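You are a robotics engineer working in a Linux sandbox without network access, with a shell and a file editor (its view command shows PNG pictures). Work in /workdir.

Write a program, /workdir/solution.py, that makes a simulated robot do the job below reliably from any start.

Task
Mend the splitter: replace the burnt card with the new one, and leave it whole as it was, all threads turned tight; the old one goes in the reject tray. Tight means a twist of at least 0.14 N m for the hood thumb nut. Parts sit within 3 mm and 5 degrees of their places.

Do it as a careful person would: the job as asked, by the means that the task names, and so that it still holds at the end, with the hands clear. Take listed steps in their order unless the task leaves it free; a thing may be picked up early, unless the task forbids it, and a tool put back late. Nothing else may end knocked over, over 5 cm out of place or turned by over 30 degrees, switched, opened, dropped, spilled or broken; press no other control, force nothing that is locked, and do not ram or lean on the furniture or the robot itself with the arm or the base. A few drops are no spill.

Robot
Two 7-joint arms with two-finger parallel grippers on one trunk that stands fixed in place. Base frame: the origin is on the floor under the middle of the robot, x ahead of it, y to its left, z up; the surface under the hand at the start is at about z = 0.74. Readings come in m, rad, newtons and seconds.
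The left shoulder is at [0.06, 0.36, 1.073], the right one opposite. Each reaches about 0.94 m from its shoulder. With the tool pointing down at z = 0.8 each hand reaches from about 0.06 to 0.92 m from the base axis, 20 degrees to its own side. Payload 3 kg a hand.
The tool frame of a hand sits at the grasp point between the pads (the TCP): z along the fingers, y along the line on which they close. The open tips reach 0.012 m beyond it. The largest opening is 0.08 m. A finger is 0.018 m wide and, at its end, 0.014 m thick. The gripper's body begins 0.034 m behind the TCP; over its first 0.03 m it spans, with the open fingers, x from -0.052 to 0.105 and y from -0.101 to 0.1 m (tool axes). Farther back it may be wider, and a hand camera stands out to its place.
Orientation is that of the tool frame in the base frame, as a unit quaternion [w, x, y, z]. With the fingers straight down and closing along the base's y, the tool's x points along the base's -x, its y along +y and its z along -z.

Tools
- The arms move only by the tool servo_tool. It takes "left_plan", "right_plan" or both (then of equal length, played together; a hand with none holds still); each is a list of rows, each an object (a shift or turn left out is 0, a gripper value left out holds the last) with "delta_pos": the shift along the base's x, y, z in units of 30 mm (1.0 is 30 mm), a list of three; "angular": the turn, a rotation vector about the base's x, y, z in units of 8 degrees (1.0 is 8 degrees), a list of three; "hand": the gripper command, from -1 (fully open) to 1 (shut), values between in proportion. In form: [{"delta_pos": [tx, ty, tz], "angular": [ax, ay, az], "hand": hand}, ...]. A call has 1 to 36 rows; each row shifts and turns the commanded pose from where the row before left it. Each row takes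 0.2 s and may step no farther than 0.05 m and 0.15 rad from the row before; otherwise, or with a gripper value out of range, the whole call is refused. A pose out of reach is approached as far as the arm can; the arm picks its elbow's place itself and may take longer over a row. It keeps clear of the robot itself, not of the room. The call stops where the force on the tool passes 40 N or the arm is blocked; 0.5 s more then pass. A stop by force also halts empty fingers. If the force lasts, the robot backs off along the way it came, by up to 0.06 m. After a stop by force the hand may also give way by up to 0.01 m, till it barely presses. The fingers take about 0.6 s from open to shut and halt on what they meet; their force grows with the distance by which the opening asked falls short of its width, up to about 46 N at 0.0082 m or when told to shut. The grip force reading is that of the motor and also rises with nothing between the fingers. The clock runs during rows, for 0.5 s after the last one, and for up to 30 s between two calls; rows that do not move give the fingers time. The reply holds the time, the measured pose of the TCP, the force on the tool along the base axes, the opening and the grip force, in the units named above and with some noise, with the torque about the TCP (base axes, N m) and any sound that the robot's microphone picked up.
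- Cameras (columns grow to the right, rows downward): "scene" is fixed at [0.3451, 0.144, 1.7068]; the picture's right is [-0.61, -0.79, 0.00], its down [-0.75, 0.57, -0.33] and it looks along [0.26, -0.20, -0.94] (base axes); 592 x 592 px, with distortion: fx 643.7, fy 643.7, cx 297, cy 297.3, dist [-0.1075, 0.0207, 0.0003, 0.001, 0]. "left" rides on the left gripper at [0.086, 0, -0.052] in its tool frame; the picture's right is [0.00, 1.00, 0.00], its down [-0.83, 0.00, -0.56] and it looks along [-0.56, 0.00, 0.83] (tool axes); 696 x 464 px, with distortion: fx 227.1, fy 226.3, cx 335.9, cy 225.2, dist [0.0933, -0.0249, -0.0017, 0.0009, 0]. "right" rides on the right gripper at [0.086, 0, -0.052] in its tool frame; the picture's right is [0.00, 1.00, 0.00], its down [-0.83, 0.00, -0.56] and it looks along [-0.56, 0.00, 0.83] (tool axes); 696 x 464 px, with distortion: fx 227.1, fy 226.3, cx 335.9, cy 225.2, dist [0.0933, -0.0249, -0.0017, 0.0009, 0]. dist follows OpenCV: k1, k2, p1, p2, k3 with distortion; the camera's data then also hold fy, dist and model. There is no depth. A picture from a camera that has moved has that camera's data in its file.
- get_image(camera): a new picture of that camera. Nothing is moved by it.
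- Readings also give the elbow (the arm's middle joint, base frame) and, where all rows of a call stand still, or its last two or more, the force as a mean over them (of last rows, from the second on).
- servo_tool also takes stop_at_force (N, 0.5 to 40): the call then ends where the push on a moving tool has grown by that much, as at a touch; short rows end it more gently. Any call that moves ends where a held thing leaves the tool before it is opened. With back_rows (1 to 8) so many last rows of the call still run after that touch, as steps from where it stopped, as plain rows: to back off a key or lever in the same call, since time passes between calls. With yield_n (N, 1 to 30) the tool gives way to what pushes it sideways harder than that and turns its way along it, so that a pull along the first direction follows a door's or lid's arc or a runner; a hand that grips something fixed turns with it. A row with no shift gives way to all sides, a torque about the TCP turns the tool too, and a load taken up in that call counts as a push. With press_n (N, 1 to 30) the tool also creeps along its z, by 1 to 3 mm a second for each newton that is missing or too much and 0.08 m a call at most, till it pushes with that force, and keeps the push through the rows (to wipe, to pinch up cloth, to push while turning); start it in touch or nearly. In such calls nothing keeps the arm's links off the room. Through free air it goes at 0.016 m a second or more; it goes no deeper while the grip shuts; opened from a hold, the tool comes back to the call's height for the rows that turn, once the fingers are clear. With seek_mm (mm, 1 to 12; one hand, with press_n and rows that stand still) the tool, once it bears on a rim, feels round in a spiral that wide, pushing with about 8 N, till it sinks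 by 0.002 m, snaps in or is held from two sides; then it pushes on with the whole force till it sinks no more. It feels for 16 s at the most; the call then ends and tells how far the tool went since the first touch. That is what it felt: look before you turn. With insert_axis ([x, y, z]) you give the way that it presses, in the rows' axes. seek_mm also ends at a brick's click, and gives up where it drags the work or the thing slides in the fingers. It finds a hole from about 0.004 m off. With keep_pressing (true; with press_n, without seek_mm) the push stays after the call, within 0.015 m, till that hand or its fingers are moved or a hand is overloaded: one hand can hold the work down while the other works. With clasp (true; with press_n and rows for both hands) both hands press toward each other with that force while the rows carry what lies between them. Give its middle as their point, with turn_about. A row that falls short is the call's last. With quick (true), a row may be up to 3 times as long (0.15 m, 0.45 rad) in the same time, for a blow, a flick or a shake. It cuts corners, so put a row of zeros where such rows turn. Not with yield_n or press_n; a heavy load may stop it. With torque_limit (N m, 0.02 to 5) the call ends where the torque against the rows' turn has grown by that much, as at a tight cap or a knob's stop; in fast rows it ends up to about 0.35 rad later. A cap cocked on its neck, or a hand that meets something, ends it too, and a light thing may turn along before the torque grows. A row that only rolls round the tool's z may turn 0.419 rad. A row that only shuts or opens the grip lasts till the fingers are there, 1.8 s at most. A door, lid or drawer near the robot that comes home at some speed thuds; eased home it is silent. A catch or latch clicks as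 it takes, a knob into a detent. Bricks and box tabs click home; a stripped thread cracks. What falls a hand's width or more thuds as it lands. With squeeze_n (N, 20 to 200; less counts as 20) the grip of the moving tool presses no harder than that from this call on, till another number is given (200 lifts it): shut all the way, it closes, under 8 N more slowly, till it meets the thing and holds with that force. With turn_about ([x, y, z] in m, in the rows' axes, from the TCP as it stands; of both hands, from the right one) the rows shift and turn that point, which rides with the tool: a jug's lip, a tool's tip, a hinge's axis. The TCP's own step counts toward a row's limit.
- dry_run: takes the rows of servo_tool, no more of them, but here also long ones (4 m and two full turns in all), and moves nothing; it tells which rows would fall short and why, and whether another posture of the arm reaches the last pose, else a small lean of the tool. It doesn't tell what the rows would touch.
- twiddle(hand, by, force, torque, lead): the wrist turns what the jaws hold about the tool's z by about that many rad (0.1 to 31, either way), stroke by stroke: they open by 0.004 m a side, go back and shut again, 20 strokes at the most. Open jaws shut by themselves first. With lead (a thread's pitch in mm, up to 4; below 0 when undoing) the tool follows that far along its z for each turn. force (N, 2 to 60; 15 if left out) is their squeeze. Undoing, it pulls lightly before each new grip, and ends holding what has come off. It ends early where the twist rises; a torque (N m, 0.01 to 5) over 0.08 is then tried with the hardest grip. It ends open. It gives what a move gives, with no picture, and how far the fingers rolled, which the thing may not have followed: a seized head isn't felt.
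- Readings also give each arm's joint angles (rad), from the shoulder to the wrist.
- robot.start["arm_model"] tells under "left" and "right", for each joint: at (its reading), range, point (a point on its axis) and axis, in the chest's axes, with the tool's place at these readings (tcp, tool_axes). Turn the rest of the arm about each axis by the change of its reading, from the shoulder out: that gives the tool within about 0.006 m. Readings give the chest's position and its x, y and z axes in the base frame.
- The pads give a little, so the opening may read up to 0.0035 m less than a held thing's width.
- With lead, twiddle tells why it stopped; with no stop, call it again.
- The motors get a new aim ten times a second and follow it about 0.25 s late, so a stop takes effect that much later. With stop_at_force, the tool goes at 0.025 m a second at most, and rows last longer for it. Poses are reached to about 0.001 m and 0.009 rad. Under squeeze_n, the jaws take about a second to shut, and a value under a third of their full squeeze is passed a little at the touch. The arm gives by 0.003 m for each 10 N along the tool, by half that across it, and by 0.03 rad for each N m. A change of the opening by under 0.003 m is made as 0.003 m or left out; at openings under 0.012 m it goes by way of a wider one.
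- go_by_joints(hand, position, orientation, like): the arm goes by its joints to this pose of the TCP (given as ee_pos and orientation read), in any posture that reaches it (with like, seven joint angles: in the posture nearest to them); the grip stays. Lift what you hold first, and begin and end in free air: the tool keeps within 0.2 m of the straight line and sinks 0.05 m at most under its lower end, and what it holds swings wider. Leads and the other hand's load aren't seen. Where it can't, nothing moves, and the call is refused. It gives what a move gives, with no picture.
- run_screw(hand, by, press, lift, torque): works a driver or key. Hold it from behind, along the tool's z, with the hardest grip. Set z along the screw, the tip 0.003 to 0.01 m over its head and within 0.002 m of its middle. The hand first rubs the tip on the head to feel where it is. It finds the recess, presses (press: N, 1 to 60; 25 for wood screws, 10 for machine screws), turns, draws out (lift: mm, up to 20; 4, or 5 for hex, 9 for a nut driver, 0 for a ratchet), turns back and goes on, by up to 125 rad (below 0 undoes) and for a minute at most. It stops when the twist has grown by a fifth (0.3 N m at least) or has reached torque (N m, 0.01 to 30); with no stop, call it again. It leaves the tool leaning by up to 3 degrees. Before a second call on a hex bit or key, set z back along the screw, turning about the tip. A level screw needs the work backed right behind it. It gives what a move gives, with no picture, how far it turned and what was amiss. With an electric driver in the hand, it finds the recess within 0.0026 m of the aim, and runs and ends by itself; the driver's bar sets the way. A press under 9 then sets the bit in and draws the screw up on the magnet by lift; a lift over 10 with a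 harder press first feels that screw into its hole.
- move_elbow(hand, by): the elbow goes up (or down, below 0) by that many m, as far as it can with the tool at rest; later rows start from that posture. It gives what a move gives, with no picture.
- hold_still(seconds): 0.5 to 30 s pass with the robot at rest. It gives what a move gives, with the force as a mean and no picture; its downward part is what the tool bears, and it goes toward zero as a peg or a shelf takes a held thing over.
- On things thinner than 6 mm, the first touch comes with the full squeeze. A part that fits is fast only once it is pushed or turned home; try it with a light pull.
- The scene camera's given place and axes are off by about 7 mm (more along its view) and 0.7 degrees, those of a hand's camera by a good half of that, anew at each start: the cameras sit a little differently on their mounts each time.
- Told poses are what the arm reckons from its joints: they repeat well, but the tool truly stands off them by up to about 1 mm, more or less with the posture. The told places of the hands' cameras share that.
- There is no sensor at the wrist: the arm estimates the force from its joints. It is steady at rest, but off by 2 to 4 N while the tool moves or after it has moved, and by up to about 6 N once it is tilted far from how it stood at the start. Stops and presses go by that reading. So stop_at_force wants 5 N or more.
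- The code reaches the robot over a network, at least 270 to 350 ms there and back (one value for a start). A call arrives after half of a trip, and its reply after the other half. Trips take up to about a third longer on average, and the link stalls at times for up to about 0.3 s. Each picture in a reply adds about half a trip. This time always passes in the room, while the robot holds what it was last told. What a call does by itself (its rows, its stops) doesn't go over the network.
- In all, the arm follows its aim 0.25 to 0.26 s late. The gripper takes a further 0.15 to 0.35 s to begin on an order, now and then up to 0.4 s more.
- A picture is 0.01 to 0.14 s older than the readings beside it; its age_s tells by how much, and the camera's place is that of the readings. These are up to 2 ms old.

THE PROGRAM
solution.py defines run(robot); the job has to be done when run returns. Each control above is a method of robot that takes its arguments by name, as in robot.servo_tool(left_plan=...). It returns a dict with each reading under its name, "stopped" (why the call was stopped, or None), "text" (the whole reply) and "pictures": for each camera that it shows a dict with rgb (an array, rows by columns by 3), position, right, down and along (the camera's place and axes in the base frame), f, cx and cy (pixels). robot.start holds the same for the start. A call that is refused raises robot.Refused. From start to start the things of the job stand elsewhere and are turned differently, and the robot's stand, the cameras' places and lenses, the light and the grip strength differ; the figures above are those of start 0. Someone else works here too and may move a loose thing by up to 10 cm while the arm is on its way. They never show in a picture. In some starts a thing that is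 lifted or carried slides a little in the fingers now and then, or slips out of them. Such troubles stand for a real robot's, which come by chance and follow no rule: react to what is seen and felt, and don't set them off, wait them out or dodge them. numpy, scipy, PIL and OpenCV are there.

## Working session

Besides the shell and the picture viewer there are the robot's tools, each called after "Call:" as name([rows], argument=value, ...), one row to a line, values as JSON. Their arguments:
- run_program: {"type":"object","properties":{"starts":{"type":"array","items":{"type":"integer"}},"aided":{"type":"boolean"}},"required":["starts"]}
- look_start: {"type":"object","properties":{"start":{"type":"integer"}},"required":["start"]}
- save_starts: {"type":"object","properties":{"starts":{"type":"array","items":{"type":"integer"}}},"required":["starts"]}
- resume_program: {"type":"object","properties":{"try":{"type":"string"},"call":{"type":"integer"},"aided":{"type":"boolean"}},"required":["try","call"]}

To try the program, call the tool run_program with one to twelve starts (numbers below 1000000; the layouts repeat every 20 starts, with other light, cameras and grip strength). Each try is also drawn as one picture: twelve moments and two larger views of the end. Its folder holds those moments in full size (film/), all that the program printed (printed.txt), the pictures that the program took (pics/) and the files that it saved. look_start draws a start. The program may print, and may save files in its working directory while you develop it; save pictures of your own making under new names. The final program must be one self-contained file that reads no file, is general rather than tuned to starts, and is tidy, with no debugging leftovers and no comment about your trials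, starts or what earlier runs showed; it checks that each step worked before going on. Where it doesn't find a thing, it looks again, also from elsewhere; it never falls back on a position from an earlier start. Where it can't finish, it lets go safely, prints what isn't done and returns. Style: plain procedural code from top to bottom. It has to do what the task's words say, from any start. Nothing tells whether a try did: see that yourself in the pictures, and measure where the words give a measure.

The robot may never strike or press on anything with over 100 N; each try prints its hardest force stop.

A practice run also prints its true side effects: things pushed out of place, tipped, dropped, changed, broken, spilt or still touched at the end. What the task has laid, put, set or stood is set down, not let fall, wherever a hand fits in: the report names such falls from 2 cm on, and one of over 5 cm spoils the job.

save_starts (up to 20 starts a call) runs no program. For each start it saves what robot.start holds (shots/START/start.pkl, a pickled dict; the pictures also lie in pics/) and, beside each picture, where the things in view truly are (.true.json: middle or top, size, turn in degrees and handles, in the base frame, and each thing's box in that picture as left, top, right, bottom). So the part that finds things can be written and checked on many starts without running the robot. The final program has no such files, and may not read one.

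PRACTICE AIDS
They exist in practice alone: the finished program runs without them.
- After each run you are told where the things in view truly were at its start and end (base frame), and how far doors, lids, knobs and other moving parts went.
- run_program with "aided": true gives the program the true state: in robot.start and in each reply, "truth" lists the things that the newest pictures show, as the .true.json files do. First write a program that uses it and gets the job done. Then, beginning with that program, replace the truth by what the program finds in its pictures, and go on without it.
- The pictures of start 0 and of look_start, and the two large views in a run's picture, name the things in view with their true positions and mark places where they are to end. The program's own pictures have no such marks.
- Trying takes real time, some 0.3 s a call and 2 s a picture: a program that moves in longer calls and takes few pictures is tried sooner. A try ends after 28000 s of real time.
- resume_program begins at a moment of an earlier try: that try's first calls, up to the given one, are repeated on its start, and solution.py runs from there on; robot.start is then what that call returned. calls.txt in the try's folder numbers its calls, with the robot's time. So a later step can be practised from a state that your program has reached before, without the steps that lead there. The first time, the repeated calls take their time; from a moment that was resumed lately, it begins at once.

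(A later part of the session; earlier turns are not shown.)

```bash
cd /workdir && cat src/job.py
```

```text
# ---------------------------------------------------------------- finding things

# A view is the TCP's x and y from a thing, its height over the chassis top and the hand's yaw. Edges measure
# best where they cross the pixel rows on a slant, hence the odd yaws.
QUARTER = np.pi / 2
SURVEY_VIEWS = [(-0.04, 0, 0.21, 0), (-0.04, 0.12, 0.21, 0), (-0.04, -0.12, 0.21, 0), (-0.15, 0, 0.21, 0),
                (-0.02, 0, 0.21, -QUARTER), (-0.02, 0, 0.21, QUARTER)]
FROM_ABOVE = 0, -0.08, CARRY, -QUARTER
CALIBRATION_VIEWS = [(0.01, 0.03, 0.135, 0.15), (-0.02, 0.08, 0.11, -0.15), (-0.02, -0.04, 0.11, 0.2), (0, 0, 0.11, 0.95),
                     (0, 0, 0.11, -1.35), (-0.01, 0, 0.12, -2.85)]


def facing(yaw=0.0, pitch=0.0, tilt=0.0):
    """Tool axes turned by yaw from square to the chassis."""
    return down(yaw_of(STATE["chassis"][1]) + yaw, pitch, tilt)


def on_chassis(x=0.0, y=0.0, z=0.0):
    return at(STATE["chassis"], x, y, z), STATE["chassis"][1]


def look_at(hand, point, view, opening=None):
    x, y, height, yaw = view
    position = np.append(point[:2], STATE["level"] + height) + STATE["chassis"][1] @ [x, y, 0]
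    travel(hand, position, facing(yaw), opening)
    return look(hand)


def survey(hand, find, pose, radius=0.16):
    """Look for a thing from high up, from one place after another."""
    for view in SURVEY_VIEWS:
        found = find(look_at(hand, pose[0], view), pose, radius)
        if found:
            return found
    return None


def seek(hand, find, pose, view, opening=None):
    """Find a thing from close by; if it is not at the pose, search for it and go there."""
    for _ in range(5):
        picture = look_at(hand, pose[0], view, opening)
        found = find(picture, pose, NEAR)
        if found and np.linalg.norm((found[0] - pose[0])[:2]) < NEAR:
            return found
        pose = found or find(picture, pose, 0.13) or survey(hand, find, pose)
        if pose is None:
            break
    return None


def locate(hand, name, find, pose, view, opening=None):
    found = seek(hand, find, pose, view, opening)
    if found is None:
        raise Stuck(f"{name} is not to be found")
    return found


def sight_chassis(hand, view=(0, 0, CARRY, 0.35)):
    STATE["chassis"] = locate(hand, "the chassis", find_chassis, STATE["chassis"], view)


def feel_level():
    """Touch the hood, so that heights are known the way the arm tells them."""
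    for _ in range(3):
        STATE["chassis"] = locate("left", "the splitter", find_splitter, STATE["chassis"], (0, 0, 0.14, 0), 0.02)
        travel("left", *[on_chassis(z=HOOD_TOP + TIPS + 0.018)[0], facing()])
        touched = touch("left", 0.035)
        level = tcp("left")[0][2] - TIPS - HOOD_TOP
        lift_clear("left", 0.015)
        if touched:
            STATE["level"] = STATE["chassis"][0][2] = level
            return
    raise Stuck("the hood's top is not where it shows")


def calibrate(hand):
    """Find how the hand's camera sits on its mount, from the hood's vents seen from all round."""
    side = 1 if hand == "left" else -1

    def hood_at(unknowns):
        return at(hood, *unknowns[6:8]), hood[1] @ turn(z=unknowns[8])

    def errors(unknowns):
        return unknowns[9] + np.concatenate([misfit(mounted(picture, unknowns), fit[2], hood_at(unknowns))
                                             for picture, fit in fits])

    for _ in range(3):
        hood = on_chassis(z=HOOD_TOP)
        pictures = [look_at(hand, hood[0], (x, side * y, height, side * yaw), 0.08)
                    for x, y, height, yaw in CALIBRATION_VIEWS]
        fits = [(picture, fit_hood(picture, hood, NEAR, (-0.006, 0, 0.006))) for picture in pictures]
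        fits = [(picture, fit) for picture, fit in fits if fit]
        if len(fits) >= 5:
            result = least_squares(errors, np.zeros(10), x_scale="jac", loss="soft_l1", f_scale=0.3)
            if np.percentile(np.abs(result.fun), 90) < 0.6:
                STATE["mount"][hand] = result.x[:6]
                STATE["chassis"] = at(hood_at(result.x), z=-HOOD_TOP), hood_at(result.x)[1]
                return
        found = locate(hand, "the splitter", find_splitter, STATE["chassis"], (0, 0, 0.14, 0))
        STATE["chassis"] = np.append(found[0][:2], STATE["level"]), found[1]
    raise Stuck(f"the {hand} camera's views of the hood do not agree")


# ---------------------------------------------------------------- loose parts

def free_spot(x, y, size):
    """The bare place of this size on the board that is nearest to (x, y) in the chassis frame."""
    spots = sorted(((a, b) for a in np.arange(-0.07, 0.051, 0.01) for b in np.arange(0.13 + size[1] / 2, 0.32, 0.01)),
                   key=lambda spot: np.hypot(spot[0] - x, spot[1] - y))
    for view in ((0.02, 0.23, 0.17, 0), (-0.04, 0.26, 0.21, 0), (0, 0.14, 0.17, -QUARTER)):
        picture = look_at("left", STATE["chassis"][0], view)
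        for spot in spots:
            if is_bare_board(picture, on_chassis(*spot, BOARD), size):
                return on_chassis(*spot, BOARD)[0]
    raise Stuck("there is no room on the board to put a part aside")


def set_down(hand, position, axes, opening):
    """Carry the held part till the TCP is about at the position, feel for the ground and let go."""
    travel(hand, position + UP * 0.02, axes)
    if not touch(hand, 0.04):
        raise Stuck(f"there is no ground under the {holds(hand)}")
    grip(hand, opening)
    lift_clear(hand, 0.02)


def under(hand, height):
    """The point under the hand at this height over the board."""
    return np.append(tcp(hand)[0][:2], STATE["level"] + BOARD + height)


def is_clear(position, axes, opening):
    """Whether the fingers, the gripper's body and the wrist stay out of everything that stands about."""
    blocks = [((-0.009, 0.009), (side * opening / 2, side * (opening / 2 + 0.016)), (-0.03, -0.004)) for side in (1, -1)]
    blocks += [((-0.052, 0.105), (-0.1, 0.1), (-0.064, -0.034)), ((-0.06, 0.06), (-0.06, 0.06), (-0.3, -0.064))]
    points = np.vstack([np.reshape(np.meshgrid(*[np.linspace(*span, 15) for span in block]), (3, -1)).T for block in blocks])
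    points = (position + points @ axes.T - STATE["chassis"][0]) @ STATE["chassis"][1]
    return not any(np.all((low < points) & (points < high), 1).any() for low, high in np.transpose(KEEP_OUT, (0, 2, 1)))


def pick_up(part, point, opening, yaws, skip):
    """Take a low part off the ground with the left hand, by the first grasp that fits after skipping so many.

    Gives the yaw and pitch of the grasp, or None if it missed.
    """
    grasps = [(yaw, pitch) for pitch in (0, -0.35, -0.7) for yaw in yaws
              if is_clear(point - 0.01 * facing(yaw, pitch)[:, 2], facing(yaw, pitch), opening)]
    if not grasps:
        raise Stuck(f"the hand does not fit where the {part} lies")
    grasp = grasps[skip % len(grasps)]
    axes = facing(*grasp)
    position = point - 0.008 * axes[:, 2]
    if travel("left", position + UP * 0.032, axes, opening) and lower("left", position + UP * 0.012, axes, (0.01,)):
        if touch("left", 0.03):
            rise("left", NUT_GRIP - TIPS if part == "nut" else 0)
            take("left", part)
            with suppress(Slipped):
                rise("left", 0.025, step=0.01)
                return grasp
    return None


# ---------------------------------------------------------------- the nuts

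def stud(y, height):
    """The point on a stud's axis at this height over the hood."""
    return on_chassis(0, y, HOOD_TOP + height)[0]


def rewind(y, end):
    """Let go of a nut, roll back to one end of the stroke and centre on the stud."""
    roll("left", end * STROKE / 2 - wrist("left"), 0.03)
    trim("left")
    move("left", stud(y, NUT_GRIP + 0.001), down(yaw_of(STATE["aim"]["left"][1])))


def undo_nut(y):
    """Unscrew a nut and tell how many strokes that took; the hand ends up holding it."""
    for _ in range(4):
        sight_chassis("left")
        travel("left", stud(y, NUT_GRIP + 0.025), facing(-QUARTER), 0.034)
        if lower("left", stud(y, NUT_GRIP + 0.001), facing(-QUARTER), (0.014,)):
            grip("left", 0, NUT_SQUEEZE)
            if abs(width("left") - 2 * NUT_RADIUS) < 0.002:
                break
            grip("left", 0.034)
    else:
        raise Stuck("the fingers do not get hold of a nut")
    for stroke in range(20):
        rewind(y, -1)
        roll("left", STROKE, 0, squeeze_n=200)
        if not held_fast("left"):
            STATE["held"]["left"] = "nut"
            return stroke + 1
    raise Stuck("a nut does not come off")


def pick_nut(point, others):
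    """Pick up the loose nut that lies at the point or nearest to it. True if it sits square in the fingers."""
    nut = point, np.eye(3)
    for attempt in range(6):
        nut = locate("left", "a nut", partial(find_nut, others=others), nut, FROM_ABOVE, 0.036)
        grasp = pick_up("nut", nut[0], 0.036, np.radians([-90, -45, -135, 0, -180, 45, 90, 135]), attempt // 2)
        if grasp:
            return grasp[1] == 0
    raise Stuck("a nut cannot be picked up")


def park_nut(others):
    """Put the held nut down on the board and tell where."""
    for _ in range(4):
        with suppress(Slipped):
            if not holds("left"):
                pick_nut(under("left", NUT_HEIGHT / 2), others)
            lift_clear("left", 0.012)
            spot = free_spot(-0.06, 0.17, (0.06, 0.07))
            set_down("left", spot + UP * NUT_GRIP, facing(-QUARTER), 0.034)
            return spot + UP * NUT_HEIGHT / 2
    raise Stuck("a nut cannot be put aside")


def start_nut(y, nudge):
    """Set the held nut on its stud and turn it till the thread has it."""
    sight_chassis("left")
    axes = down(yaw_of(tcp("left")[1]) + 1.6 - wrist("left"))
    over = stud(y, STUD_TOP - HOOD_TOP + NUT_GRIP + 0.008) + nudge
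    travel("left", over + UP * 0.016, axes)
    trim("left")
    lower("left", over, axes, (0.008,))
    if touch("left", 0.016):
        roll("left", -3.6, step=0.3, press_n=4)
        if held_fast("left"):
            return True
    lift_clear("left", 0.012)
    return False


def is_tight(y):
    """Turn a nut slowly with a firm grip, a little past the twist. True if it meets that twist twice running."""
    rewind(y, 0.5)
    for _ in range(2):
        grip("left", 0)
        if roll("left", -0.9, step=0.05, torque_limit=NUT_TORQUE):
            return False
        roll("left", -0.15, step=0.05)
        grip("left", 0.03)
    return True


def nut_gap(y):
    """How high a nut stands over the hood, felt with the fingertips."""
    lift_clear("left", 0.016)
    grip("left", 0.004)
    move("left", stud(y, NUT_HEIGHT + TIPS + 0.007))
    touch("left", 0.012)
    gap = tcp("left")[0][2] - stud(y, NUT_HEIGHT + TIPS)[2]
    lift_clear("left", 0.012)
    return gap


def fit_nut(y, point, others, strokes):
    """Screw a nut on by as many strokes as it took to undo, then on till it is tight and down on the hood."""
    for nudge in NUDGES:
        try:
            if pick_nut(point, others) and start_nut(y, 0.001 * nudge):
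                break
            point = park_nut(others)
        except Slipped:
            point = under("left", NUT_HEIGHT / 2)
    else:
        raise Stuck("a nut does not take the thread")
    for stroke in range(1, strokes + 8):
        rewind(y, 1)
        roll("left", -STROKE, 0, squeeze_n=NUT_SQUEEZE, torque_limit=NUT_TORQUE)
        if stroke >= strokes and is_tight(y):
            if nut_gap(y) < 0.0018:
                return
            travel("left", stud(y, NUT_GRIP + 0.025), facing(-QUARTER), 0.034, 0)
            lower("left", stud(y, NUT_GRIP + 0.001), facing(-QUARTER))
    raise Stuck("a nut does not come tight on the hood")


# ---------------------------------------------------------------- the hood

def locate_hood(hood):
    return locate("left", "the hood", find_hood, hood, (0, 0, CARRY, -1.3), 0.08)


def pick_hood(hood):
    """Lift the hood from the pose, or from wherever it has got to."""
    for _ in range(4):
        hood = locate_hood(hood)
        axes = facing(wrap(yaw_of(hood[1]) - yaw_of(STATE["chassis"][1]), np.pi) - QUARTER)
        travel("left", hood[0] + UP * 0.025, axes)
        if lower("left", hood[0] - UP * HOOD_GRIP, axes, (0.032,)):
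            take("left", "hood")
            with suppress(Slipped):
                rise("left", STATE["level"] + CARRY - tcp("left")[0][2], step=0.01)
                return
    raise Stuck("the hood cannot be lifted")


def park_hood(spot):
    """Put the hood from the chassis or from the hand down at a spot on the board, and tell its pose."""
    hood = on_chassis(z=HOOD_TOP)
    for _ in range(4):
        try:
            if not holds("left"):
                pick_hood(hood)
            set_down("left", spot + UP * (HOOD_TOP - HOOD_GRIP), facing(-QUARTER), 0.08)
            return spot + UP * HOOD_TOP, STATE["chassis"][1]
        except Slipped:
            hood = under("left", HOOD_TOP), hood[1]
    raise Stuck("the hood cannot be put aside")


def lower_hood(nudge):
    """Bring the held hood down over the studs. True if it rests on the chassis."""
    travel("left", on_chassis(z=CARRY)[0], facing(-QUARTER))
    picture, hand = look("left"), tcp("left")
    fit = fit_hood(picture, (hand[0] + UP * HOOD_GRIP, STATE["chassis"][1]), 0.015, (-0.012, -0.006, 0))
    if not fit:
        return False
    axes = STATE["chassis"][1] @ fit[1][1].T @ hand[1]
    seated = on_chassis(z=HOOD_TOP)[0] + nudge - axes @ within(hand, fit[1][0])
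    lower("left", seated + UP * 0.012, axes, (0.056,))
    if touch("left", 0.02, 8) and tcp("left")[0][2] < seated[2] + 0.004:
        return True
    lift_clear("left", STATE["level"] + CARRY - tcp("left")[0][2])
    return False


def refit_hood(hood):
    """Put the hood back; the chassis is sighted first, as the hood in the hand hides its marks."""
    spot = hood[0] - UP * HOOD_TOP
    for nudge in NUDGES:
        sight_chassis("left")
        pick_hood(hood)
        try:
            if not lower_hood(0.001 * nudge):
                hood = park_hood(spot)
                continue
            grip("left", 0.08)
            lift_clear("left", 0.03)
        except Slipped:
            pass
        hood = locate_hood(on_chassis(z=HOOD_TOP))
        if np.linalg.norm(within(STATE["chassis"], hood[0]) - UP * HOOD_TOP) < 0.003:
            return
    raise Stuck("the hood does not go over the studs")


# ---------------------------------------------------------------- the cards

def burnt_colour():
    """Which slot holds the scorched card."""
    for view in ((0, 0, CARRY, -QUARTER), (-0.03, 0.02, CARRY, -QUARTER), (0.03, -0.02, CARRY, -QUARTER)):
        picture = look_at("left", STATE["chassis"][0], view)
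        faces = {colour: (on_chassis(0, y, CARD_TOP - 0.012)[0], STATE["chassis"][1] @ FACE) for colour, y in SLOTS.items()}
        shares = sorted((dark_share(picture, colour, face, (0.038, 0.018)), colour) for colour, face in faces.items())
        if shares[-1][0] > 0.15 + 2 * shares[-2][0]:
            return shares[-1][1]
    raise Stuck("no card shows a burn")


def hand_over(bare_up):
    """Stand the card that the left hand holds by its edges upright, and take its top edge with the right one."""
    travel("left", on_chassis(-0.12, 0.04, 0.15)[0], facing(-1.1))
    move("left", STATE["aim"]["left"][0], facing(-1.1, -QUARTER))
    hold = at(tcp("left"), CARD_GRIP - 0.024, 0, 0.01)
    axes = facing(QUARTER - 1.1 + (0 if bare_up else np.pi))
    travel("right", hold + UP * 0.03, axes, 0.02)
    if not lower("right", hold, axes, (0.016,)):
        raise Stuck("the hands do not meet over the card")
    take("right", "card")
    grip("left", 0.07)
    move("left", at(tcp("left"), 0.02, 0, -0.07), step=0.02)
    withdraw("left")


def recover_card(colour, point, others):
    """Pick a fallen card up by its edges, turning it on the board first if need be, and pass it to the right hand."""
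    withdraw("right")
    card = point, np.eye(3)
    for attempt in range(8):
        card = locate("left", "the fallen card", partial(find_lying_card, colour=colour, others=others), card, FROM_ABOVE)
        bare_up = dark_share(look("left"), colour, card, (0.036, 0.028)) < 0.05
        right_yaw = yaw_of(card[1]) - yaw_of(STATE["chassis"][1]) + QUARTER
        grasp = pick_up("card", at(card, y=-0.006), 0.06, right_yaw + np.array([0, 2, 1, 3]) * QUARTER, attempt // 2)
        try:
            if grasp == (right_yaw, 0):
                return hand_over(bare_up)
            if grasp:
                card = free_spot(-0.04, 0.17, (0.06, 0.06)), card[1]
                set_down("left", card[0] + UP * TIPS, facing(wrap(grasp[0] - right_yaw) / 2 - 1.1, grasp[1] / 2), 0.06)
        except Slipped:
            card = under("left", 0), card[1]
            withdraw("right")
    raise Stuck("the fallen card cannot be picked up")


def pull_card(colour):
    for _ in range(4):
        sight_chassis("right")
        hold = on_chassis(0, SLOTS[colour], CARD_TOP - CARD_GRIP)[0]
        travel("right", hold + UP * 0.03, facing(), 0.014)
        if lower("right", hold, facing(), (0.02, 0.008)):
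            take("right", "card")
            before = load("right")
            with suppress(Slipped):
                rise("right", 0.012, step=0.003)
                if load("right") > before - 9:
                    return
                touch("right", 0.014)
        grip("right", 0.014)
    raise Stuck("the burnt card does not come out")


def lay_in_tray(tray):
    """Stand the held card in the tray on a slant and let it sink over a finger."""
    travel("right", at(tray, 0.004, 0, 0.05), facing(QUARTER, tilt=-0.4))
    if touch("right", 0.04) and is_tray_floor(look("right"), tray):
        grip("right", 0.02)
        move("right", at((tcp("right")[0], tray[1]), -0.018, 0, -0.014), step=0.004, stop_at_force=6)
    lift_clear("right", 0.03)


def discard_card(colour):
    """Put the held card in the reject tray and tell where it lies."""
    tray, lost = on_chassis(0, -0.22, BOARD + 0.011), None
    for _ in range(8):
        try:
            tray = locate("right", "the reject tray", find_tray, tray, (0.03 if holds("right") else 0.05, 0, CARRY, 0))
            if holds("right"):
                lay_in_tray(tray)
            elif tray_has_card(look("right"), tray):
                return tray[0]
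            else:
                recover_card(colour, tray[0] - UP * 0.008 if lost is None else lost, [])
        except Slipped:
            lost = under("right", 0.003)
    raise Stuck("the burnt card is not in the tray")


def pick_spare(colour):
    """Take the new card out of its holder. False if it does not stand there."""
    spare = on_chassis(0, -0.15, SPARE_TOP)
    for _ in range(4):
        spare = seek("right", partial(find_spare, colour=colour), spare, (0.01, 0.06, CARRY, 0), 0.014)
        if spare is None:
            return False
        axes = down(yaw_of(spare[1]))
        travel("right", spare[0] + UP * 0.03, axes)
        if lower("right", spare[0] - UP * CARD_GRIP, axes, (0.02, 0.008)):
            take("right", "card")
            with suppress(Slipped):
                rise("right", 0.03, step=0.008)
                return True
        grip("right", 0.014)
    raise Stuck("the new card cannot be picked up")


def aim_card(colour):
    """The TCP pose that seats the held card: the left camera compares it with a card that is in place."""
    neighbour = next(other for other in SLOTS if other != colour)
    for slant in (0.2, -0.2, 0):
        travel("left", on_chassis(0.1 * slant, 0.19, 0.135)[0], facing(slant - QUARTER, -0.35))
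        picture, hand = look("left"), tcp("right")
        upright = hand[1] @ down(0).T
        card = fit_card(picture, colour, (hand[0] + UP * CARD_GRIP, upright), 0.015)
        placed = fit_card(picture, neighbour, on_chassis(0, SLOTS[neighbour], CARD_TOP), 0.008)
        if card and placed:
            axes = STATE["chassis"][1] @ card[1][1].T @ hand[1]
            slot = on_chassis(within(STATE["chassis"], placed[1][0])[0], SLOTS[colour], CARD_TOP)[0]
            return slot - axes @ within(hand, card[1][0]), axes
    raise Stuck("the new card does not show in the fingers")


def push_card(colour, nudge):
    """Set the held card into its slot and press it home. True if it snapped in."""
    sight_chassis("right", (0, SLOTS[colour], CARRY, 0.35))
    move("right", on_chassis(0, SLOTS[colour], CARRY)[0], facing())
    seated, axes = aim_card(colour)
    seated += nudge
    STATE["sounds"] = ""
    move("right", seated + UP * 0.04, axes, step=0.015)
    trim("right")
    lower("right", seated + UP * 0.011, axes, (0.016, 0.007))
    touch("right", 0.013)
    if tcp("right")[0][2] > seated[2] + 0.004:
        play("right", [(NIL, NIL)] * 2, press_n=28, seek_mm=2)
    if "snap" not in STATE["sounds"]:
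        play("right", [(NIL, NIL)] * 12, press_n=30)
    if "snap" in STATE["sounds"]:
        grip("right", 0.014)
    lift_clear("right", 0.025)
    return not holds("right") and "pop" not in STATE["sounds"].split("snap")[-1]


def seat_card(colour, burnt):
    lost = on_chassis(0, -0.15, BOARD + 0.003)[0]
    for nudge in NUDGES:
        try:
            if not holds("right") and not pick_spare(colour):
                withdraw("left")
                recover_card(colour, lost, [burnt])
            if push_card(colour, 0.0007 * nudge):
                return
        except Slipped:
            lost = under("right", 0.003)
    raise Stuck("the new card does not snap into its slot")


# ---------------------------------------------------------------- the job

def let_go():
    """Set whatever a hand still holds down in front of the board, open the hand and take it away."""
    for hand, y in (("left", 0.2), ("right", -0.2)):
        with suppress(Slipped):
            if holds(hand):
                travel(hand, on_chassis(-0.16, y, TABLE + 0.07)[0], facing())
                touch(hand, 0.07)
        grip(hand, min(width(hand) + 0.014, 0.08))
        withdraw(hand)


def mend(to_do):
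    """Do the job and strike each step off the list when it is done."""
    withdraw("right")
    splitter = survey("left", find_splitter, STATE["chassis"], 0.3)
    if splitter is None:
        raise Stuck("the splitter is not to be found")
    STATE["chassis"] = splitter
    feel_level()
    calibrate("left")
    withdraw("left")
    calibrate("right")
    withdraw("right")

    nuts, strokes = [], []
    for y in (STUD_Y, -STUD_Y):
        strokes.append(undo_nut(y))
        nuts.append(park_nut(nuts + [stud(-STUD_Y, 0)] * (y > 0)))
    hood = park_hood(free_spot(0.02, 0.24, (0.1, 0.15)))
    to_do.remove("open the splitter")

    sight_chassis("left")
    colour = burnt_colour()
    withdraw("left")
    pull_card(colour)
    burnt = discard_card(colour)
    to_do.remove("put the burnt card in the reject tray")
    seat_card(colour, burnt)
    withdraw("right")
    to_do.remove("seat the new card")

    refit_hood(hood)
    to_do.remove("refit the hood")
    fit_nut(STUD_Y, nuts[0], [], strokes[0])
    fit_nut(-STUD_Y, nuts[1], [stud(STUD_Y, 0)], strokes[1])
    withdraw("left")
    to_do.remove("tighten the nuts")


def run(robot):
    level = TABLE_Z - TABLE
    STATE.update(robot=robot, reading=robot.start, model=robot.start["arm_model"], sounds="", level=level,
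                 chassis=(np.array([0.55, 0.0, level]), np.eye(3)), mount={hand: np.zeros(6) for hand in REST})
    STATE.update(aim={hand: tcp(hand) for hand in REST}, held={hand: None for hand in REST})
    to_do = ["open the splitter", "put the burnt card in the reject tray", "seat the new card", "refit the hood",
             "tighten the nuts"]
    try:
        mend(to_do)
        print("The splitter is mended.")
    except (Stuck, robot.Refused) as trouble:
        print(f"Stopped: {trouble}. Not done: {'; '.join(to_do)}.")
        let_go()
```

```bash
cd /workdir && cat src/vision.py dev/hook.py
```

```text
# ---------------------------------------------------------------- pictures

def mounted(picture, error):
    """The picture with its camera moved by the error of the mount (shift and turn, in camera axes)."""
    axes = np.array([picture["right"], picture["down"], picture["along"]], float).T
    return dict(picture, eye=picture["position"] + axes @ error[:3], axes=axes @ turn(*error[3:6]))


def look(hand):
    play(hand, [(NIL, NIL)] * 2)
    trim(hand)
    picture = mounted(STATE["robot"].get_image(camera=hand)["pictures"][hand], STATE["mount"][hand])
    return dict(picture, rgb=picture["rgb"].astype(np.float32))


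def project(picture, points):
    local = (points - picture["eye"]) @ picture["axes"]
    depth = np.maximum(local[..., 2], 1e-4)
    x, y = local[..., 0] / depth, local[..., 1] / depth
    k1, k2, p1, p2, k3 = picture["dist"]
    r2 = np.minimum(x * x + y * y, 3.5)
    gain = 1 + r2 * (k1 + r2 * (k2 + r2 * k3))
    return np.stack([picture["f"] * (x * gain + 2 * p1 * x * y + p2 * (r2 + 2 * x * x)) + picture["cx"],
                     picture["fy"] * (y * gain + p1 * (r2 + 2 * y * y) + 2 * p2 * x * y) + picture["cy"]], -1)


def sample(picture, pixels):
    pixels = np.clip(pixels, -10, 2000).astype(np.float32)
    return cv2.remap(picture["rgb"], pixels[..., 0], pixels[..., 1], cv2.INTER_CUBIC, borderValue=(128, 128, 128))


def grid(size, grain):
    """The x of the rows and the y of the columns of a plane view."""
    x, y = [(np.arange(n) - (n - 1) / 2) * grain for n in np.round(np.asarray(size) / grain).astype(int)]
    return x[:, None], y[None, :]


def plane_view(picture, pose, size, grain):
    """What the picture shows on the x-y plane of a frame."""
    x, y = grid(size, grain)
    return sample(picture, project(picture, pose[0] + x[..., None] * pose[1][:, 0] + y[..., None] * pose[1][:, 1]))


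def purity(colours, colour):
    return colours @ TINTS[colour] / (colours.sum(-1) + 20)


def search(picture, pattern, pose, radius, yaws=(0.0,), count=1, grain=0.001):
    """The best matches of a flat pattern in the plane of a pose, as (score, pose).

    A pattern is its size, the tints to compare and its patches (x, y, size x, size y, colour) on a grey
    ground; a patch without size y is a disc.
    """
    size, tints, patches = pattern
    x, y = grid(size, grain)
    template = np.full((x.size, y.size, 3), 128.0)
    for at_x, at_y, size_x, size_y, colour in patches:
        dx, dy = np.abs(x - at_x), np.abs(y - at_y)
        depth = np.minimum(size_x / 2 - dx, size_y / 2 - dy) if size_y else size_x / 2 - np.hypot(dx, dy)
        template += np.clip(depth / grain + 0.5, 0, 1)[..., None] * (np.array(colour) - template)
    template = (template @ np.transpose(tints)).astype(np.float32)
    matches = []
    for yaw in yaws:
        axes = pose[1] @ turn(z=yaw)
        view = plane_view(picture, (pose[0], axes), np.array(size) + 2 * radius, grain) @ np.transpose(tints)
        # Added grain keeps faint shading from scoring like a real contrast.
        view += np.random.default_rng(0).normal(0, 6, view.shape)
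        scores = cv2.matchTemplate(view.astype(np.float32), template, cv2.TM_CCOEFF_NORMED)
        for _ in range(count):
            row, column = np.unravel_index(scores.argmax(), scores.shape)
            offset = (np.array([row, column]) - (np.array(scores.shape) - 1) / 2) * grain
            matches.append((float(scores[row, column]), (at((pose[0], axes), *offset), axes)))
            cv2.circle(scores, (int(column), int(row)), int(0.012 / grain), -1, -1)
    best = []
    for score, match in sorted(matches, key=lambda match: -match[0]):
        if len(best) < count and all(np.linalg.norm(match[0] - other[0]) > 0.01 for _, other in best):
            best.append((score, match))
    return best


def box_outline(x, y, size_x, size_y, tint, pitch=0.002):
    """Rows of (point, tangent, tint) anticlockwise round a rectangle inside which the tint is stronger."""
    corners = np.array([[1, 1, 0], [-1, 1, 0], [-1, -1, 0], [1, -1, 0]]) * [size_x / 2, size_y / 2, 0] + [x, y, 0]
    rows = []
    for a, b in zip(corners, np.roll(corners, -1, 0)):
        length = np.linalg.norm(b - a)
        count = int(np.clip(length / pitch, 2, 16))
        rows += [[*(a + (b - a) * (i + 1) / (count + 1)), *((b - a) / length), *tint] for i in range(count)]
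    return np.array(rows)


def find_edges(picture, outline, pose, reach):
    """Look across an outline for its edges: the model points, pixels and normals of those that show."""
    points = pose[0] + outline[:, :3] @ pose[1].T
    pixels = project(picture, points)
    tangent = project(picture, points + 1e-4 * outline[:, 3:6] @ pose[1].T) - pixels
    normal = np.stack([tangent[:, 1], -tangent[:, 0]], 1) / (np.linalg.norm(tangent, axis=1)[:, None] + 1e-12)
    offsets = np.arange(-reach - 1, reach + 1.01, 0.25)
    colours = sample(picture, pixels[:, None] + normal[:, None] * offsets[:, None])
    slope = 4 * gaussian_filter1d(np.einsum("ijk,ik->ij", colours, outline[:, 6:]), 2, order=1, mode="nearest")
    near = (slope * (1 - 0.3 * (offsets / reach) ** 2))[:, 4:-4].argmax(1)[:, None] + np.arange(9)
    crest = np.take_along_axis(slope, near, 1)
    weight = np.maximum(crest - 0.5 * crest[:, 4:5], 1e-9)
    found = (weight * offsets[near]).sum(1) / weight.sum(1)
    shows = (crest[:, 4] > 5) & np.all((pixels > 4) & (pixels < np.array(picture["rgb"].shape[1::-1]) - 5), 1)
    return outline[shows, :3], (pixels + normal * found[:, None])[shows], normal[shows]


def misfit(picture, edges, pose):
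    points, pixels, normal = edges
    return np.sum((project(picture, pose[0] + points @ pose[1].T) - pixels) * normal, 1)


def fit_outline(picture, outline, guess, slack, reaches=(3, 2, 1.5)):
    """Fit a pose to the edges of an outline; it may leave the guess by about the slack (shift and turn).

    Gives the share of the outline that was found, the pose and the edges. A seventh unknown takes up how
    blur makes all edges look wider or narrower.
    """
    slack = np.append(np.maximum(slack, 1e-7), 0.25)
    scaled = np.zeros(7)

    def pose_at(scaled):
        return at(guess, *scaled[:3] * slack[:3]), guess[1] @ turn(*scaled[3:6] * slack[3:6])

    def offsets(scaled):
        return misfit(picture, edges, pose_at(scaled)) + scaled[6] * slack[6]

    def errors(scaled):
        return np.append(np.arcsinh(2 * np.tanh(offsets(scaled) / (0.8 * reach)) * 1.5), scaled)

    for reach in reaches:
        rows = outline(within(pose_at(scaled), picture["eye"])) if callable(outline) else outline
        edges = find_edges(picture, rows, pose_at(scaled), reach)
        scaled = least_squares(errors, scaled, max_nfev=20).x
    close = np.abs(offsets(scaled)) < 0.7
    return close.sum() / len(rows), pose_at(scaled), tuple(part[close] for part in edges)


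def best_fit(fits, least):
    """The (share, pose, edges) that explains the most of its outline, or None if that is too little."""
    best = max(fits, key=lambda fit: fit[0], default=None)
    return best if best is not None and best[0] >= least else None


# ---------------------------------------------------------------- recognising the parts

PAINT = {"red": (170, 45, 35), "green": (25, 115, 50), "blue": (20, 70, 150)}
ANY_YAW = np.radians(np.arange(-180, 180, 4))
HALF_TURN = np.radians(np.arange(-88, 90, 4))
MARK_PATTERN = (0.016, 0.09), list(TINTS.values()), [(0, y, 0.007, 0.014, PAINT[c]) for c, y in SLOTS.items()]
MARKS = np.vstack([box_outline(MARK_X, y, 0.007, 0.014, TINTS[c]) for c, y in SLOTS.items()])
VENT_PATTERN = (0.05, 0.088), [DARK], [(0, 0.008 * i, 0.034, 0.0024, NIL) for i in range(-4, 5)]
VENTS = np.vstack([box_outline(0, 0.008 * i, 0.034, 0.0024, DARK, 0.004) for i in range(-4, 5)])
NUT_PATTERN = (0.034, 0.034), [DARK], [(0, 0, 0.022, None, NIL)]
# A card's frame: the origin in the middle of its top edge, z toward that edge, y out of its bare face.
FACE = np.array([[-1.0, 0, 0], [0, 0, 1], [0, 1, 0]])


def yaws_for(radius, wide):
    """Close to where a thing is expected, only its expected turn is tried."""
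    return np.radians([-6, -3, 0, 3, 6]) if radius <= NEAR else wide


def nut_outline(eye):
    """The silhouette of a nut as seen from the eye, in the frame of its middle."""
    angles = np.linspace(0, 2 * np.pi, 48, endpoint=False)
    out = np.stack([np.cos(angles), np.sin(angles), 0 * angles], 1)
    points = out * NUT_RADIUS + np.where(out @ eye > NUT_RADIUS, -0.5, 0.5)[:, None] * NUT_HEIGHT * UP
    return np.hstack([points, np.cross(UP, out), np.tile(DARK, (len(out), 1))])


def card_outline(colour):
    """The body of a card, seen from above and from the side of its bare face."""
    rows = box_outline(0, -0.018, 0.044, 0.036, TINTS[colour])
    rows[:, 2] = np.where(rows[:, 1] > -1e-4, -0.0008, 0.0008)
    return np.hstack([rows[:, :3] @ FACE, rows[:, 3:6] @ FACE, rows[:, 6:]])


def find_chassis(picture, pose, radius):
    matches = search(picture, MARK_PATTERN, (at(pose, MARK_X), pose[1]), radius, yaws_for(radius, ANY_YAW), 2)
    fit = best_fit([fit_outline(picture, MARKS, (at(match, -MARK_X), match[1]), [0.002, 0.002, 0, 0, 0, 0.04])
                    for score, match in matches if score > 0.5], 0.6)
    return fit and fit[1]


def fit_hood(picture, pose, radius, heights=(0.0,), tilt=0.03):
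    """The hood's top by its vents; each match is also tried one vent further, as they look alike."""
    score, match = max((search(picture, VENT_PATTERN, (at(pose, z=height), pose[1]), radius,
                               yaws_for(radius, HALF_TURN))[0] for height in heights), key=lambda found: found[0])
    return best_fit([fit_outline(picture, VENTS, (at(match, y=0.008 * i), match[1]), [0.004] * 3 + [tilt, tilt, 0.04])
                     for i in (0, -1, 1) if score > 0.4], 0.75)


def find_hood(picture, pose, radius):
    fit = fit_hood(picture, pose, radius, (-0.006, 0, 0.006))
    return fit and fit[1]


def find_splitter(picture, pose, radius):
    """The chassis under its hood; it takes both vents and marks, as a drawing can show either."""
    hood = find_hood(picture, (at(pose, z=HOOD_TOP), pose[1]), radius)
    return hood and find_chassis(picture, (at(hood, z=-HOOD_TOP), turn(z=yaw_of(hood[1]))), 0.015)


def planes_for(pose, radius, height):
    """Farther from where it is expected, a loose thing may lie on the board, the chassis or the hood."""
    levels = [pose[0][2]] if radius <= NEAR else STATE["level"] + height + np.array([BOARD, 0, HOOD_TOP])
    return [(np.append(pose[0][:2], level), pose[1]) for level in levels]


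def nearest_fit(fits, least, pose, others):
    """Of the fits that explain enough of their outline, the pose nearest to this one that is none of the others."""
    poses = [found for share, found, _ in fits
             if share > least and all(np.linalg.norm((found[0] - other)[:2]) > 0.014 for other in others)]
    return min(poses, key=lambda found: np.linalg.norm(found[0] - pose[0]), default=None)


def find_nut(picture, pose, radius, others):
    return nearest_fit([fit_outline(picture, nut_outline, match, [0.004, 0.004, 0.004, 0, 0, 0])
                        for plane in planes_for(pose, radius, NUT_HEIGHT / 2)
                        for score, match in search(picture, NUT_PATTERN, plane, radius, count=4) if score > 0.6],
                       0.7, pose, others)


def find_tray(picture, pose, radius):
    """The middle of a red rectangle of the tray's size, whatever lies in it."""
    size, grain = np.full(2, 2 * radius + 0.16), 0.002
    red = (purity(plane_view(picture, pose, size, grain), "red") > 0.33).astype(np.uint8)
    red = cv2.morphologyEx(red, cv2.MORPH_OPEN, np.ones((3, 3), np.uint8))
    for contour in cv2.findContours(red, cv2.RETR_EXTERNAL, cv2.CHAIN_APPROX_SIMPLE)[0]:
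        middle, sides, _ = cv2.minAreaRect(contour)
        short, long = np.sort(sides) * grain
        if 0.075 < short < 0.115 and 0.1 < long < 0.14 and cv2.contourArea(contour) > 0.6 * np.prod(sides):
            return at(pose, *(np.array(middle[::-1]) - (np.array(red.shape) - 1) / 2) * grain), pose[1]
    return None


def is_tray_floor(picture, tray):
    return np.mean(purity(plane_view(picture, tray, (0.06, 0.06), 0.002), "red") > 0.33) > 0.4


def tray_has_card(picture, tray):
    return np.mean(purity(plane_view(picture, tray, (0.07, 0.07), 0.002), "red") < 0.15) > 0.08


def is_bare_board(picture, pose, size):
    view = cv2.blur(plane_view(picture, pose, size, 0.002), (3, 3))
    return np.all(purity(view, "blue") > 0.07)


def find_spare(picture, pose, radius, colour):
    """The card that stands in its holder, from the side of its bare face."""
    pattern = (0.06, 0.05), [TINTS[colour]], [(0, 0, 0.044, 0.014, PAINT[colour])]
    matches = search(picture, pattern, (at(pose, z=-0.018), pose[1]), radius, count=3)
    fit = best_fit([fit_outline(picture, card_outline(colour), (at(match, dx, dy, 0.018), match[1]),
                                [0.004, 0.004, 0.0003, 0, 0, 0.03], (4, 2, 1.5))
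                    for score, match in matches if score > 0.35 and np.linalg.norm(match[0] - STATE["chassis"][0]) > 0.1
                    for dx in (-0.004, 0, 0.004) for dy in (-0.003, 0.003)], 0.65)
    return fit and fit[1]


def find_lying_card(picture, pose, radius, colour, others):
    """The middle of the body of a card that lies flat, with y away from its gold contacts."""
    pattern = (0.06, 0.06), [TINTS[colour]], [(0, 0, 0.044, 0.036, PAINT[colour])]
    outline = box_outline(0, 0, 0.044, 0.036, TINTS[colour])
    card = nearest_fit([fit_outline(picture, outline, match, [0.004, 0.004, 0.004, 0.05, 0.05, 0.08], (4, 2, 1.5))
                        for plane in planes_for(pose, radius, 0.003)
                        for score, match in search(picture, pattern, plane, radius, HALF_TURN, 3) if score > 0.5],
                       0.55, pose, others)
    if card is None:
        return None
    gold = [np.mean(plane_view(picture, (at(card, y=y), card[1]), (0.03, 0.004), 0.001) @ GOLD) for y in (-0.0215, 0.0215)]
    return card[0], turn(z=yaw_of(card[1]) + np.pi * np.argmax(gold))


def fit_card(picture, colour, pose, radius):
    """A card that is free to shift and turn in its own plane."""
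    pattern = (0.06, 0.05), [TINTS[colour]], [(0, 0, 0.044, 0.036, PAINT[colour])]
    match = search(picture, pattern, (at(pose, z=-0.018), pose[1] @ FACE), radius, np.radians([-16, -8, 0, 8, 16]))[0][1]
    return best_fit([fit_outline(picture, card_outline(colour), (at(match, y=0.018 + dz), match[1] @ FACE),
                                 [0.003, 0, 0.003, 0, 0.1, 0]) for dz in (0, 0.002)], 0.55)


def dark_share(picture, colour, pose, size):
    """How much of a card's face lacks the card's colour, under a burn or under components."""
    strength = plane_view(picture, pose, size, 0.001) @ TINTS[colour]
    return float(np.mean(strength < 0.4 * np.percentile(strength, 85))) if np.percentile(strength, 85) > 20 else 0.0




# ================================================================ DEV HOOK
import pickle, time as _time
np.set_printoptions(suppress=True,linewidth=220,precision=2)
DEV={'n':0,'truth':None,'depth':0}
def log(*a):
    with open('log.txt','a') as f: print(f"{STATE['reading']['time']:6.1f}",'  '*DEV['depth'],*a,file=f)
def _extra(r,n=160): return [l[:n] for l in r['text'].split('\n') if not l.startswith(('left_','right_','chest','time','left j','right j','stops so far'))]
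def _fmt(x):
    if isinstance(x,tuple) and len(x)==2 and isinstance(x[1],np.ndarray) and x[1].shape==(3,3):
        R=x[1] if x[1][2,2]>0 else x[1]@down(0).T
        return f"{np.round(x[0]*1000,1)}r{np.round(np.degrees(Rotation.from_matrix(R).as_rotvec()),1)}"
    if isinstance(x,tuple) and len(x)==3 and isinstance(x[1],tuple): return f"{x[0]:.2f}:{_fmt(x[1])}"
    if isinstance(x,np.ndarray) and x.shape==(3,): return str(np.round(x*1000,1))
    if isinstance(x,(float,np.floating)): return f"{x:.4f}"
    if isinstance(x,list): return '['+', '.join(_fmt(y) for y in x)+']'
    if isinstance(x,(str,bool,int,np.bool_,type(None))): return str(x)
    return '.'
def _st(h):
    r=STATE['reading']; return f"{h[0]} p={_fmt(tcp(h))} F={r[h+'_force']} Mz={r[h+'_moment'][2]} w={r[h+'_grip_width']} g={r[h+'_grasp_force']}"
class _Proxy:
    def __init__(s,r): s.r=r; s.start=r.start; s.Refused=r.Refused; s.calls=0
    def servo_tool(s,**k):
        s.calls+=1; return s.r.servo_tool(**k)
    def get_image(s,camera):
        s.calls+=1; r=s.r.get_image(camera=camera); DEV['n']+=1
        d=dict(r['pictures'][camera]); d.update(truth=r.get('truth'),cam=camera,mount=STATE['mount'].get(camera),level=STATE['level'],chassis=STATE['chassis'],tools={h:tcp(h) for h in REST},ws={h:width(h) for h in REST},call=s.calls)
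        pickle.dump(d,open(f"snap_{DEV['n']:03d}.pkl",'wb'))
        pickle.dump({k:v for k,v in STATE.items() if k not in('robot','reading')},open(f"state_{s.calls:04d}.pkl",'wb'))
        out=[]
        seen=DEV.setdefault('seen',{})
        for t in (r.get('truth') or []):
            if 'centre' not in t or t['name'] in('repair board',): continue
            key=(t['name'],tuple(t['centre']),t['yaw'],t['tilt'])
            if key in seen: continue
            seen[key]=1; txt=f"{t['name'].split()[-1] if t['name']!='burnt card' else 'BURNT'}{[round(c*1000) for c in t['centre']]}y{t['yaw']:.0f}t{t['tilt']}"
            for h in REST:
                if np.linalg.norm(tcp(h)[0]-t['centre'])<0.035: txt+=f"(in {h[0]} {np.round(within(tcp(h),np.array(t['centre']))*1000,1)})"
            out.append(txt)
        log(f"pic {DEV['n']} call {s.calls} {camera}",STATE['reading'].get(camera+'_elbow',''),*out)
        return r
_play=play
def play(hand,steps,opening=None,**o):
    try: ok=_play(hand,steps,opening,**o)
    except Slipped:
        log('SLIPPED',_st(hand),_extra(STATE['reading']),'call',STATE['robot'].calls); raise
    e=_extra(STATE['reading'])
    e=[x for x in e if 'changed by as much as was asked' not in x or o.get('stop_at_force',0)>8]
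    if 'passed its limit' in STATE['reading']['text']: log('FULL',_extra(STATE['reading'],400))
    e=[x for x in e if not x.startswith('hardest press')]
    el=STATE['reading'][hand+'_elbow']
    if el[1]<-0.43 or el[2]<1.15: log('ELBOW',hand,el,_fmt(tcp(hand)))
    if e or 'press_n' in o or 'torque_limit' in o: log('EV',_st(hand),{k:v for k,v in o.items()},e)
    return ok
def _wrap(name,enter=False,state=None):
    f=globals()[name]
    def g(*a,**k):
        if enter: log('>',name,*[_fmt(x) for x in a],f"call {STATE['robot'].calls}"); DEV['depth']+=1
        try: r=f(*a,**k)
        finally: DEV['depth']-=enter
        h=state or (a[0] if a and isinstance(a[0],str) and a[0] in REST else None)
        if name=='calibrate': log('mount',STATE['mount'][h][:3]*1000,np.degrees(STATE['mount'][h][3:]),_fmt(STATE['chassis']))
        if name=='feel_level': log('level',STATE['level'])
        log('<' if enter else '=',name,*([] if enter else [_fmt(x) for x in a if isinstance(x,(str,float))]),'->',_fmt(r),_st(h) if h and name not in('seek','survey','calibrate') else '')
        return r
    globals()[name]=g
for _n in 'feel_level calibrate free_spot pick_up recover_card hand_over lay_in_tray undo_nut pick_nut park_nut start_nut fit_nut pick_hood park_hood lower_hood refit_hood burnt_colour pull_card discard_card pick_spare aim_card push_card seat_card let_go survey'.split():
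    if _n in globals(): _wrap(_n,True,'right' if 'card' in _n or 'spare' in _n else None if _n in('calibrate','survey') else 'left')
for _n in 'seek dark_share touch held_fast lower set_down grip fit_card fit_hood scorched_share is_tray_floor tray_has_card'.split():
    if _n in globals(): _wrap(_n)
for _n in 'is_tight nut_gap'.split():
    if _n in globals(): _wrap(_n,False,'left')
_run=run
def run(robot):
    robot=_Proxy(robot); _run(robot)
    log('END calls',robot.calls)
    if robot.start.get('truth') is not None: robot.get_image('scene')
```

```bash
cd /workdir && cat dev/build.sh dev/mkres.py dev/sumlog.py dev/chs.py; dev/build.sh hook; wc -l solution.py
```

```text
#!/bin/sh
cd /workdir
cat src/head.py src/motion.py src/vision.py src/job.py > solution.py
for f in "$@"; do cat dev/$f.py >> solution.py; done
python -m py_compile solution.py && wc -l solution.py
"""mkres.py RUN STATECALL 'code' : build solution.py that restores STATE and runs code"""
import sys,pickle,base64,subprocess,glob
run,call,code=sys.argv[1],int(sys.argv[2]),sys.argv[3]
fs=[f for f in sorted(glob.glob(f'/workdir/runs/{run}/state_*.pkl')) if int(f[-8:-4])<=call]
st=pickle.load(open(fs[-1],'rb')); st.pop('shut',None)
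subprocess.run(['/workdir/dev/build.sh','hook'])
body='\n'.join('        '+l for l in code.split('\n'))
open('/workdir/solution.py','a').write(f'''
import base64
def run(robot):
    robot=_Proxy(robot); robot.calls={call}
    STATE.update(pickle.loads(base64.b64decode({base64.b64encode(pickle.dumps(st))!r})))
    STATE.update(robot=robot,reading=robot.start); STATE['aim']={{h:tcp(h) for h in REST}}; STATE['held']={{h:None for h in REST}}
    try:
{body}
    except Stuck as e: log('STUCK',e)
    log('END',robot.calls); robot.get_image('scene')
''')
print(fs[-1])
import sys,glob,re
run=sys.argv[1]
NORM=dict(pick_nut=2,start_nut=2,pick_hood=2,lower_hood=1,pick_spare=1,push_card=1)
for d in sorted(glob.glob(f'/workdir/runs/{run}_start*'),key=lambda d:int(d.split('start')[-1])):
    L=open(d+'/log.txt').read().split('\n')
    c=lambda s:sum(s in l for l in L)
    print(d.split('start')[-1],{k:c('> '+k+' ') for k in NORM if c('> '+k+' ')!=NORM[k]} or '','undo',*[l.split('-> ')[1].split()[0] for l in L if '< undo_nut' in l],''.join(l.split('-> ')[1][0] for l in L if '= is_tight' in l),*[l.split('-> ')[1].split()[0][-2:] for l in L if '= nut_gap' in l],*[f'{k}:{c(k)}' for k in('seek_mm','ELBOW') if c(k)])
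    for i,l in enumerate(L):
        if 'SLIPPED' in l or 'FULL' in l or 'crack' in l or 'out of reach' in l or 'blocked' in l or ('lower ' in l and '-> False' in l) or ('thud' in l):
            print('    ',re.sub(r'\s+',' ',re.sub(r'F=.*?Mz=\S+','',l)).replace('; the commanded pose is now the measured one','')[:330 if 'FULL' in l else 150])
            nx=[x for x in L[i:i+12] if ' pic ' in x]
            if nx: print('        ',re.sub(r'.*?\]','',nx[0],1)[:130])
import sys,glob,re
for d in sorted(glob.glob(f'/workdir/runs/{sys.argv[1]}_start*'),key=lambda d:int(d.split('start')[-1])):
    out=[];last=None;step=''
    for l in open(d+'/log.txt'):
        m=re.search(r'> (undo_nut|park_hood|pull_card|push_card|refit_hood|start_nut)',l)
        if m: step=m.group(1)[:4]
        m=re.search(r'locate left the chassis.*-> \[ *([-\d.]+) +([-\d.]+) +[\d.]+ *\]r\[ *\S+ +\S+ +([-\d.]+) *\]',l)
        if m:
            v=[float(x) for x in m.groups()]
            if last is None: last=v
            out.append(f"{step}({v[0]-last[0]:.1f},{v[1]-last[1]:.1f},{v[2]-last[2]:.1f})")
    print(d.split('start')[-1],*out)
1185 solution.py
1185 solution.py
```

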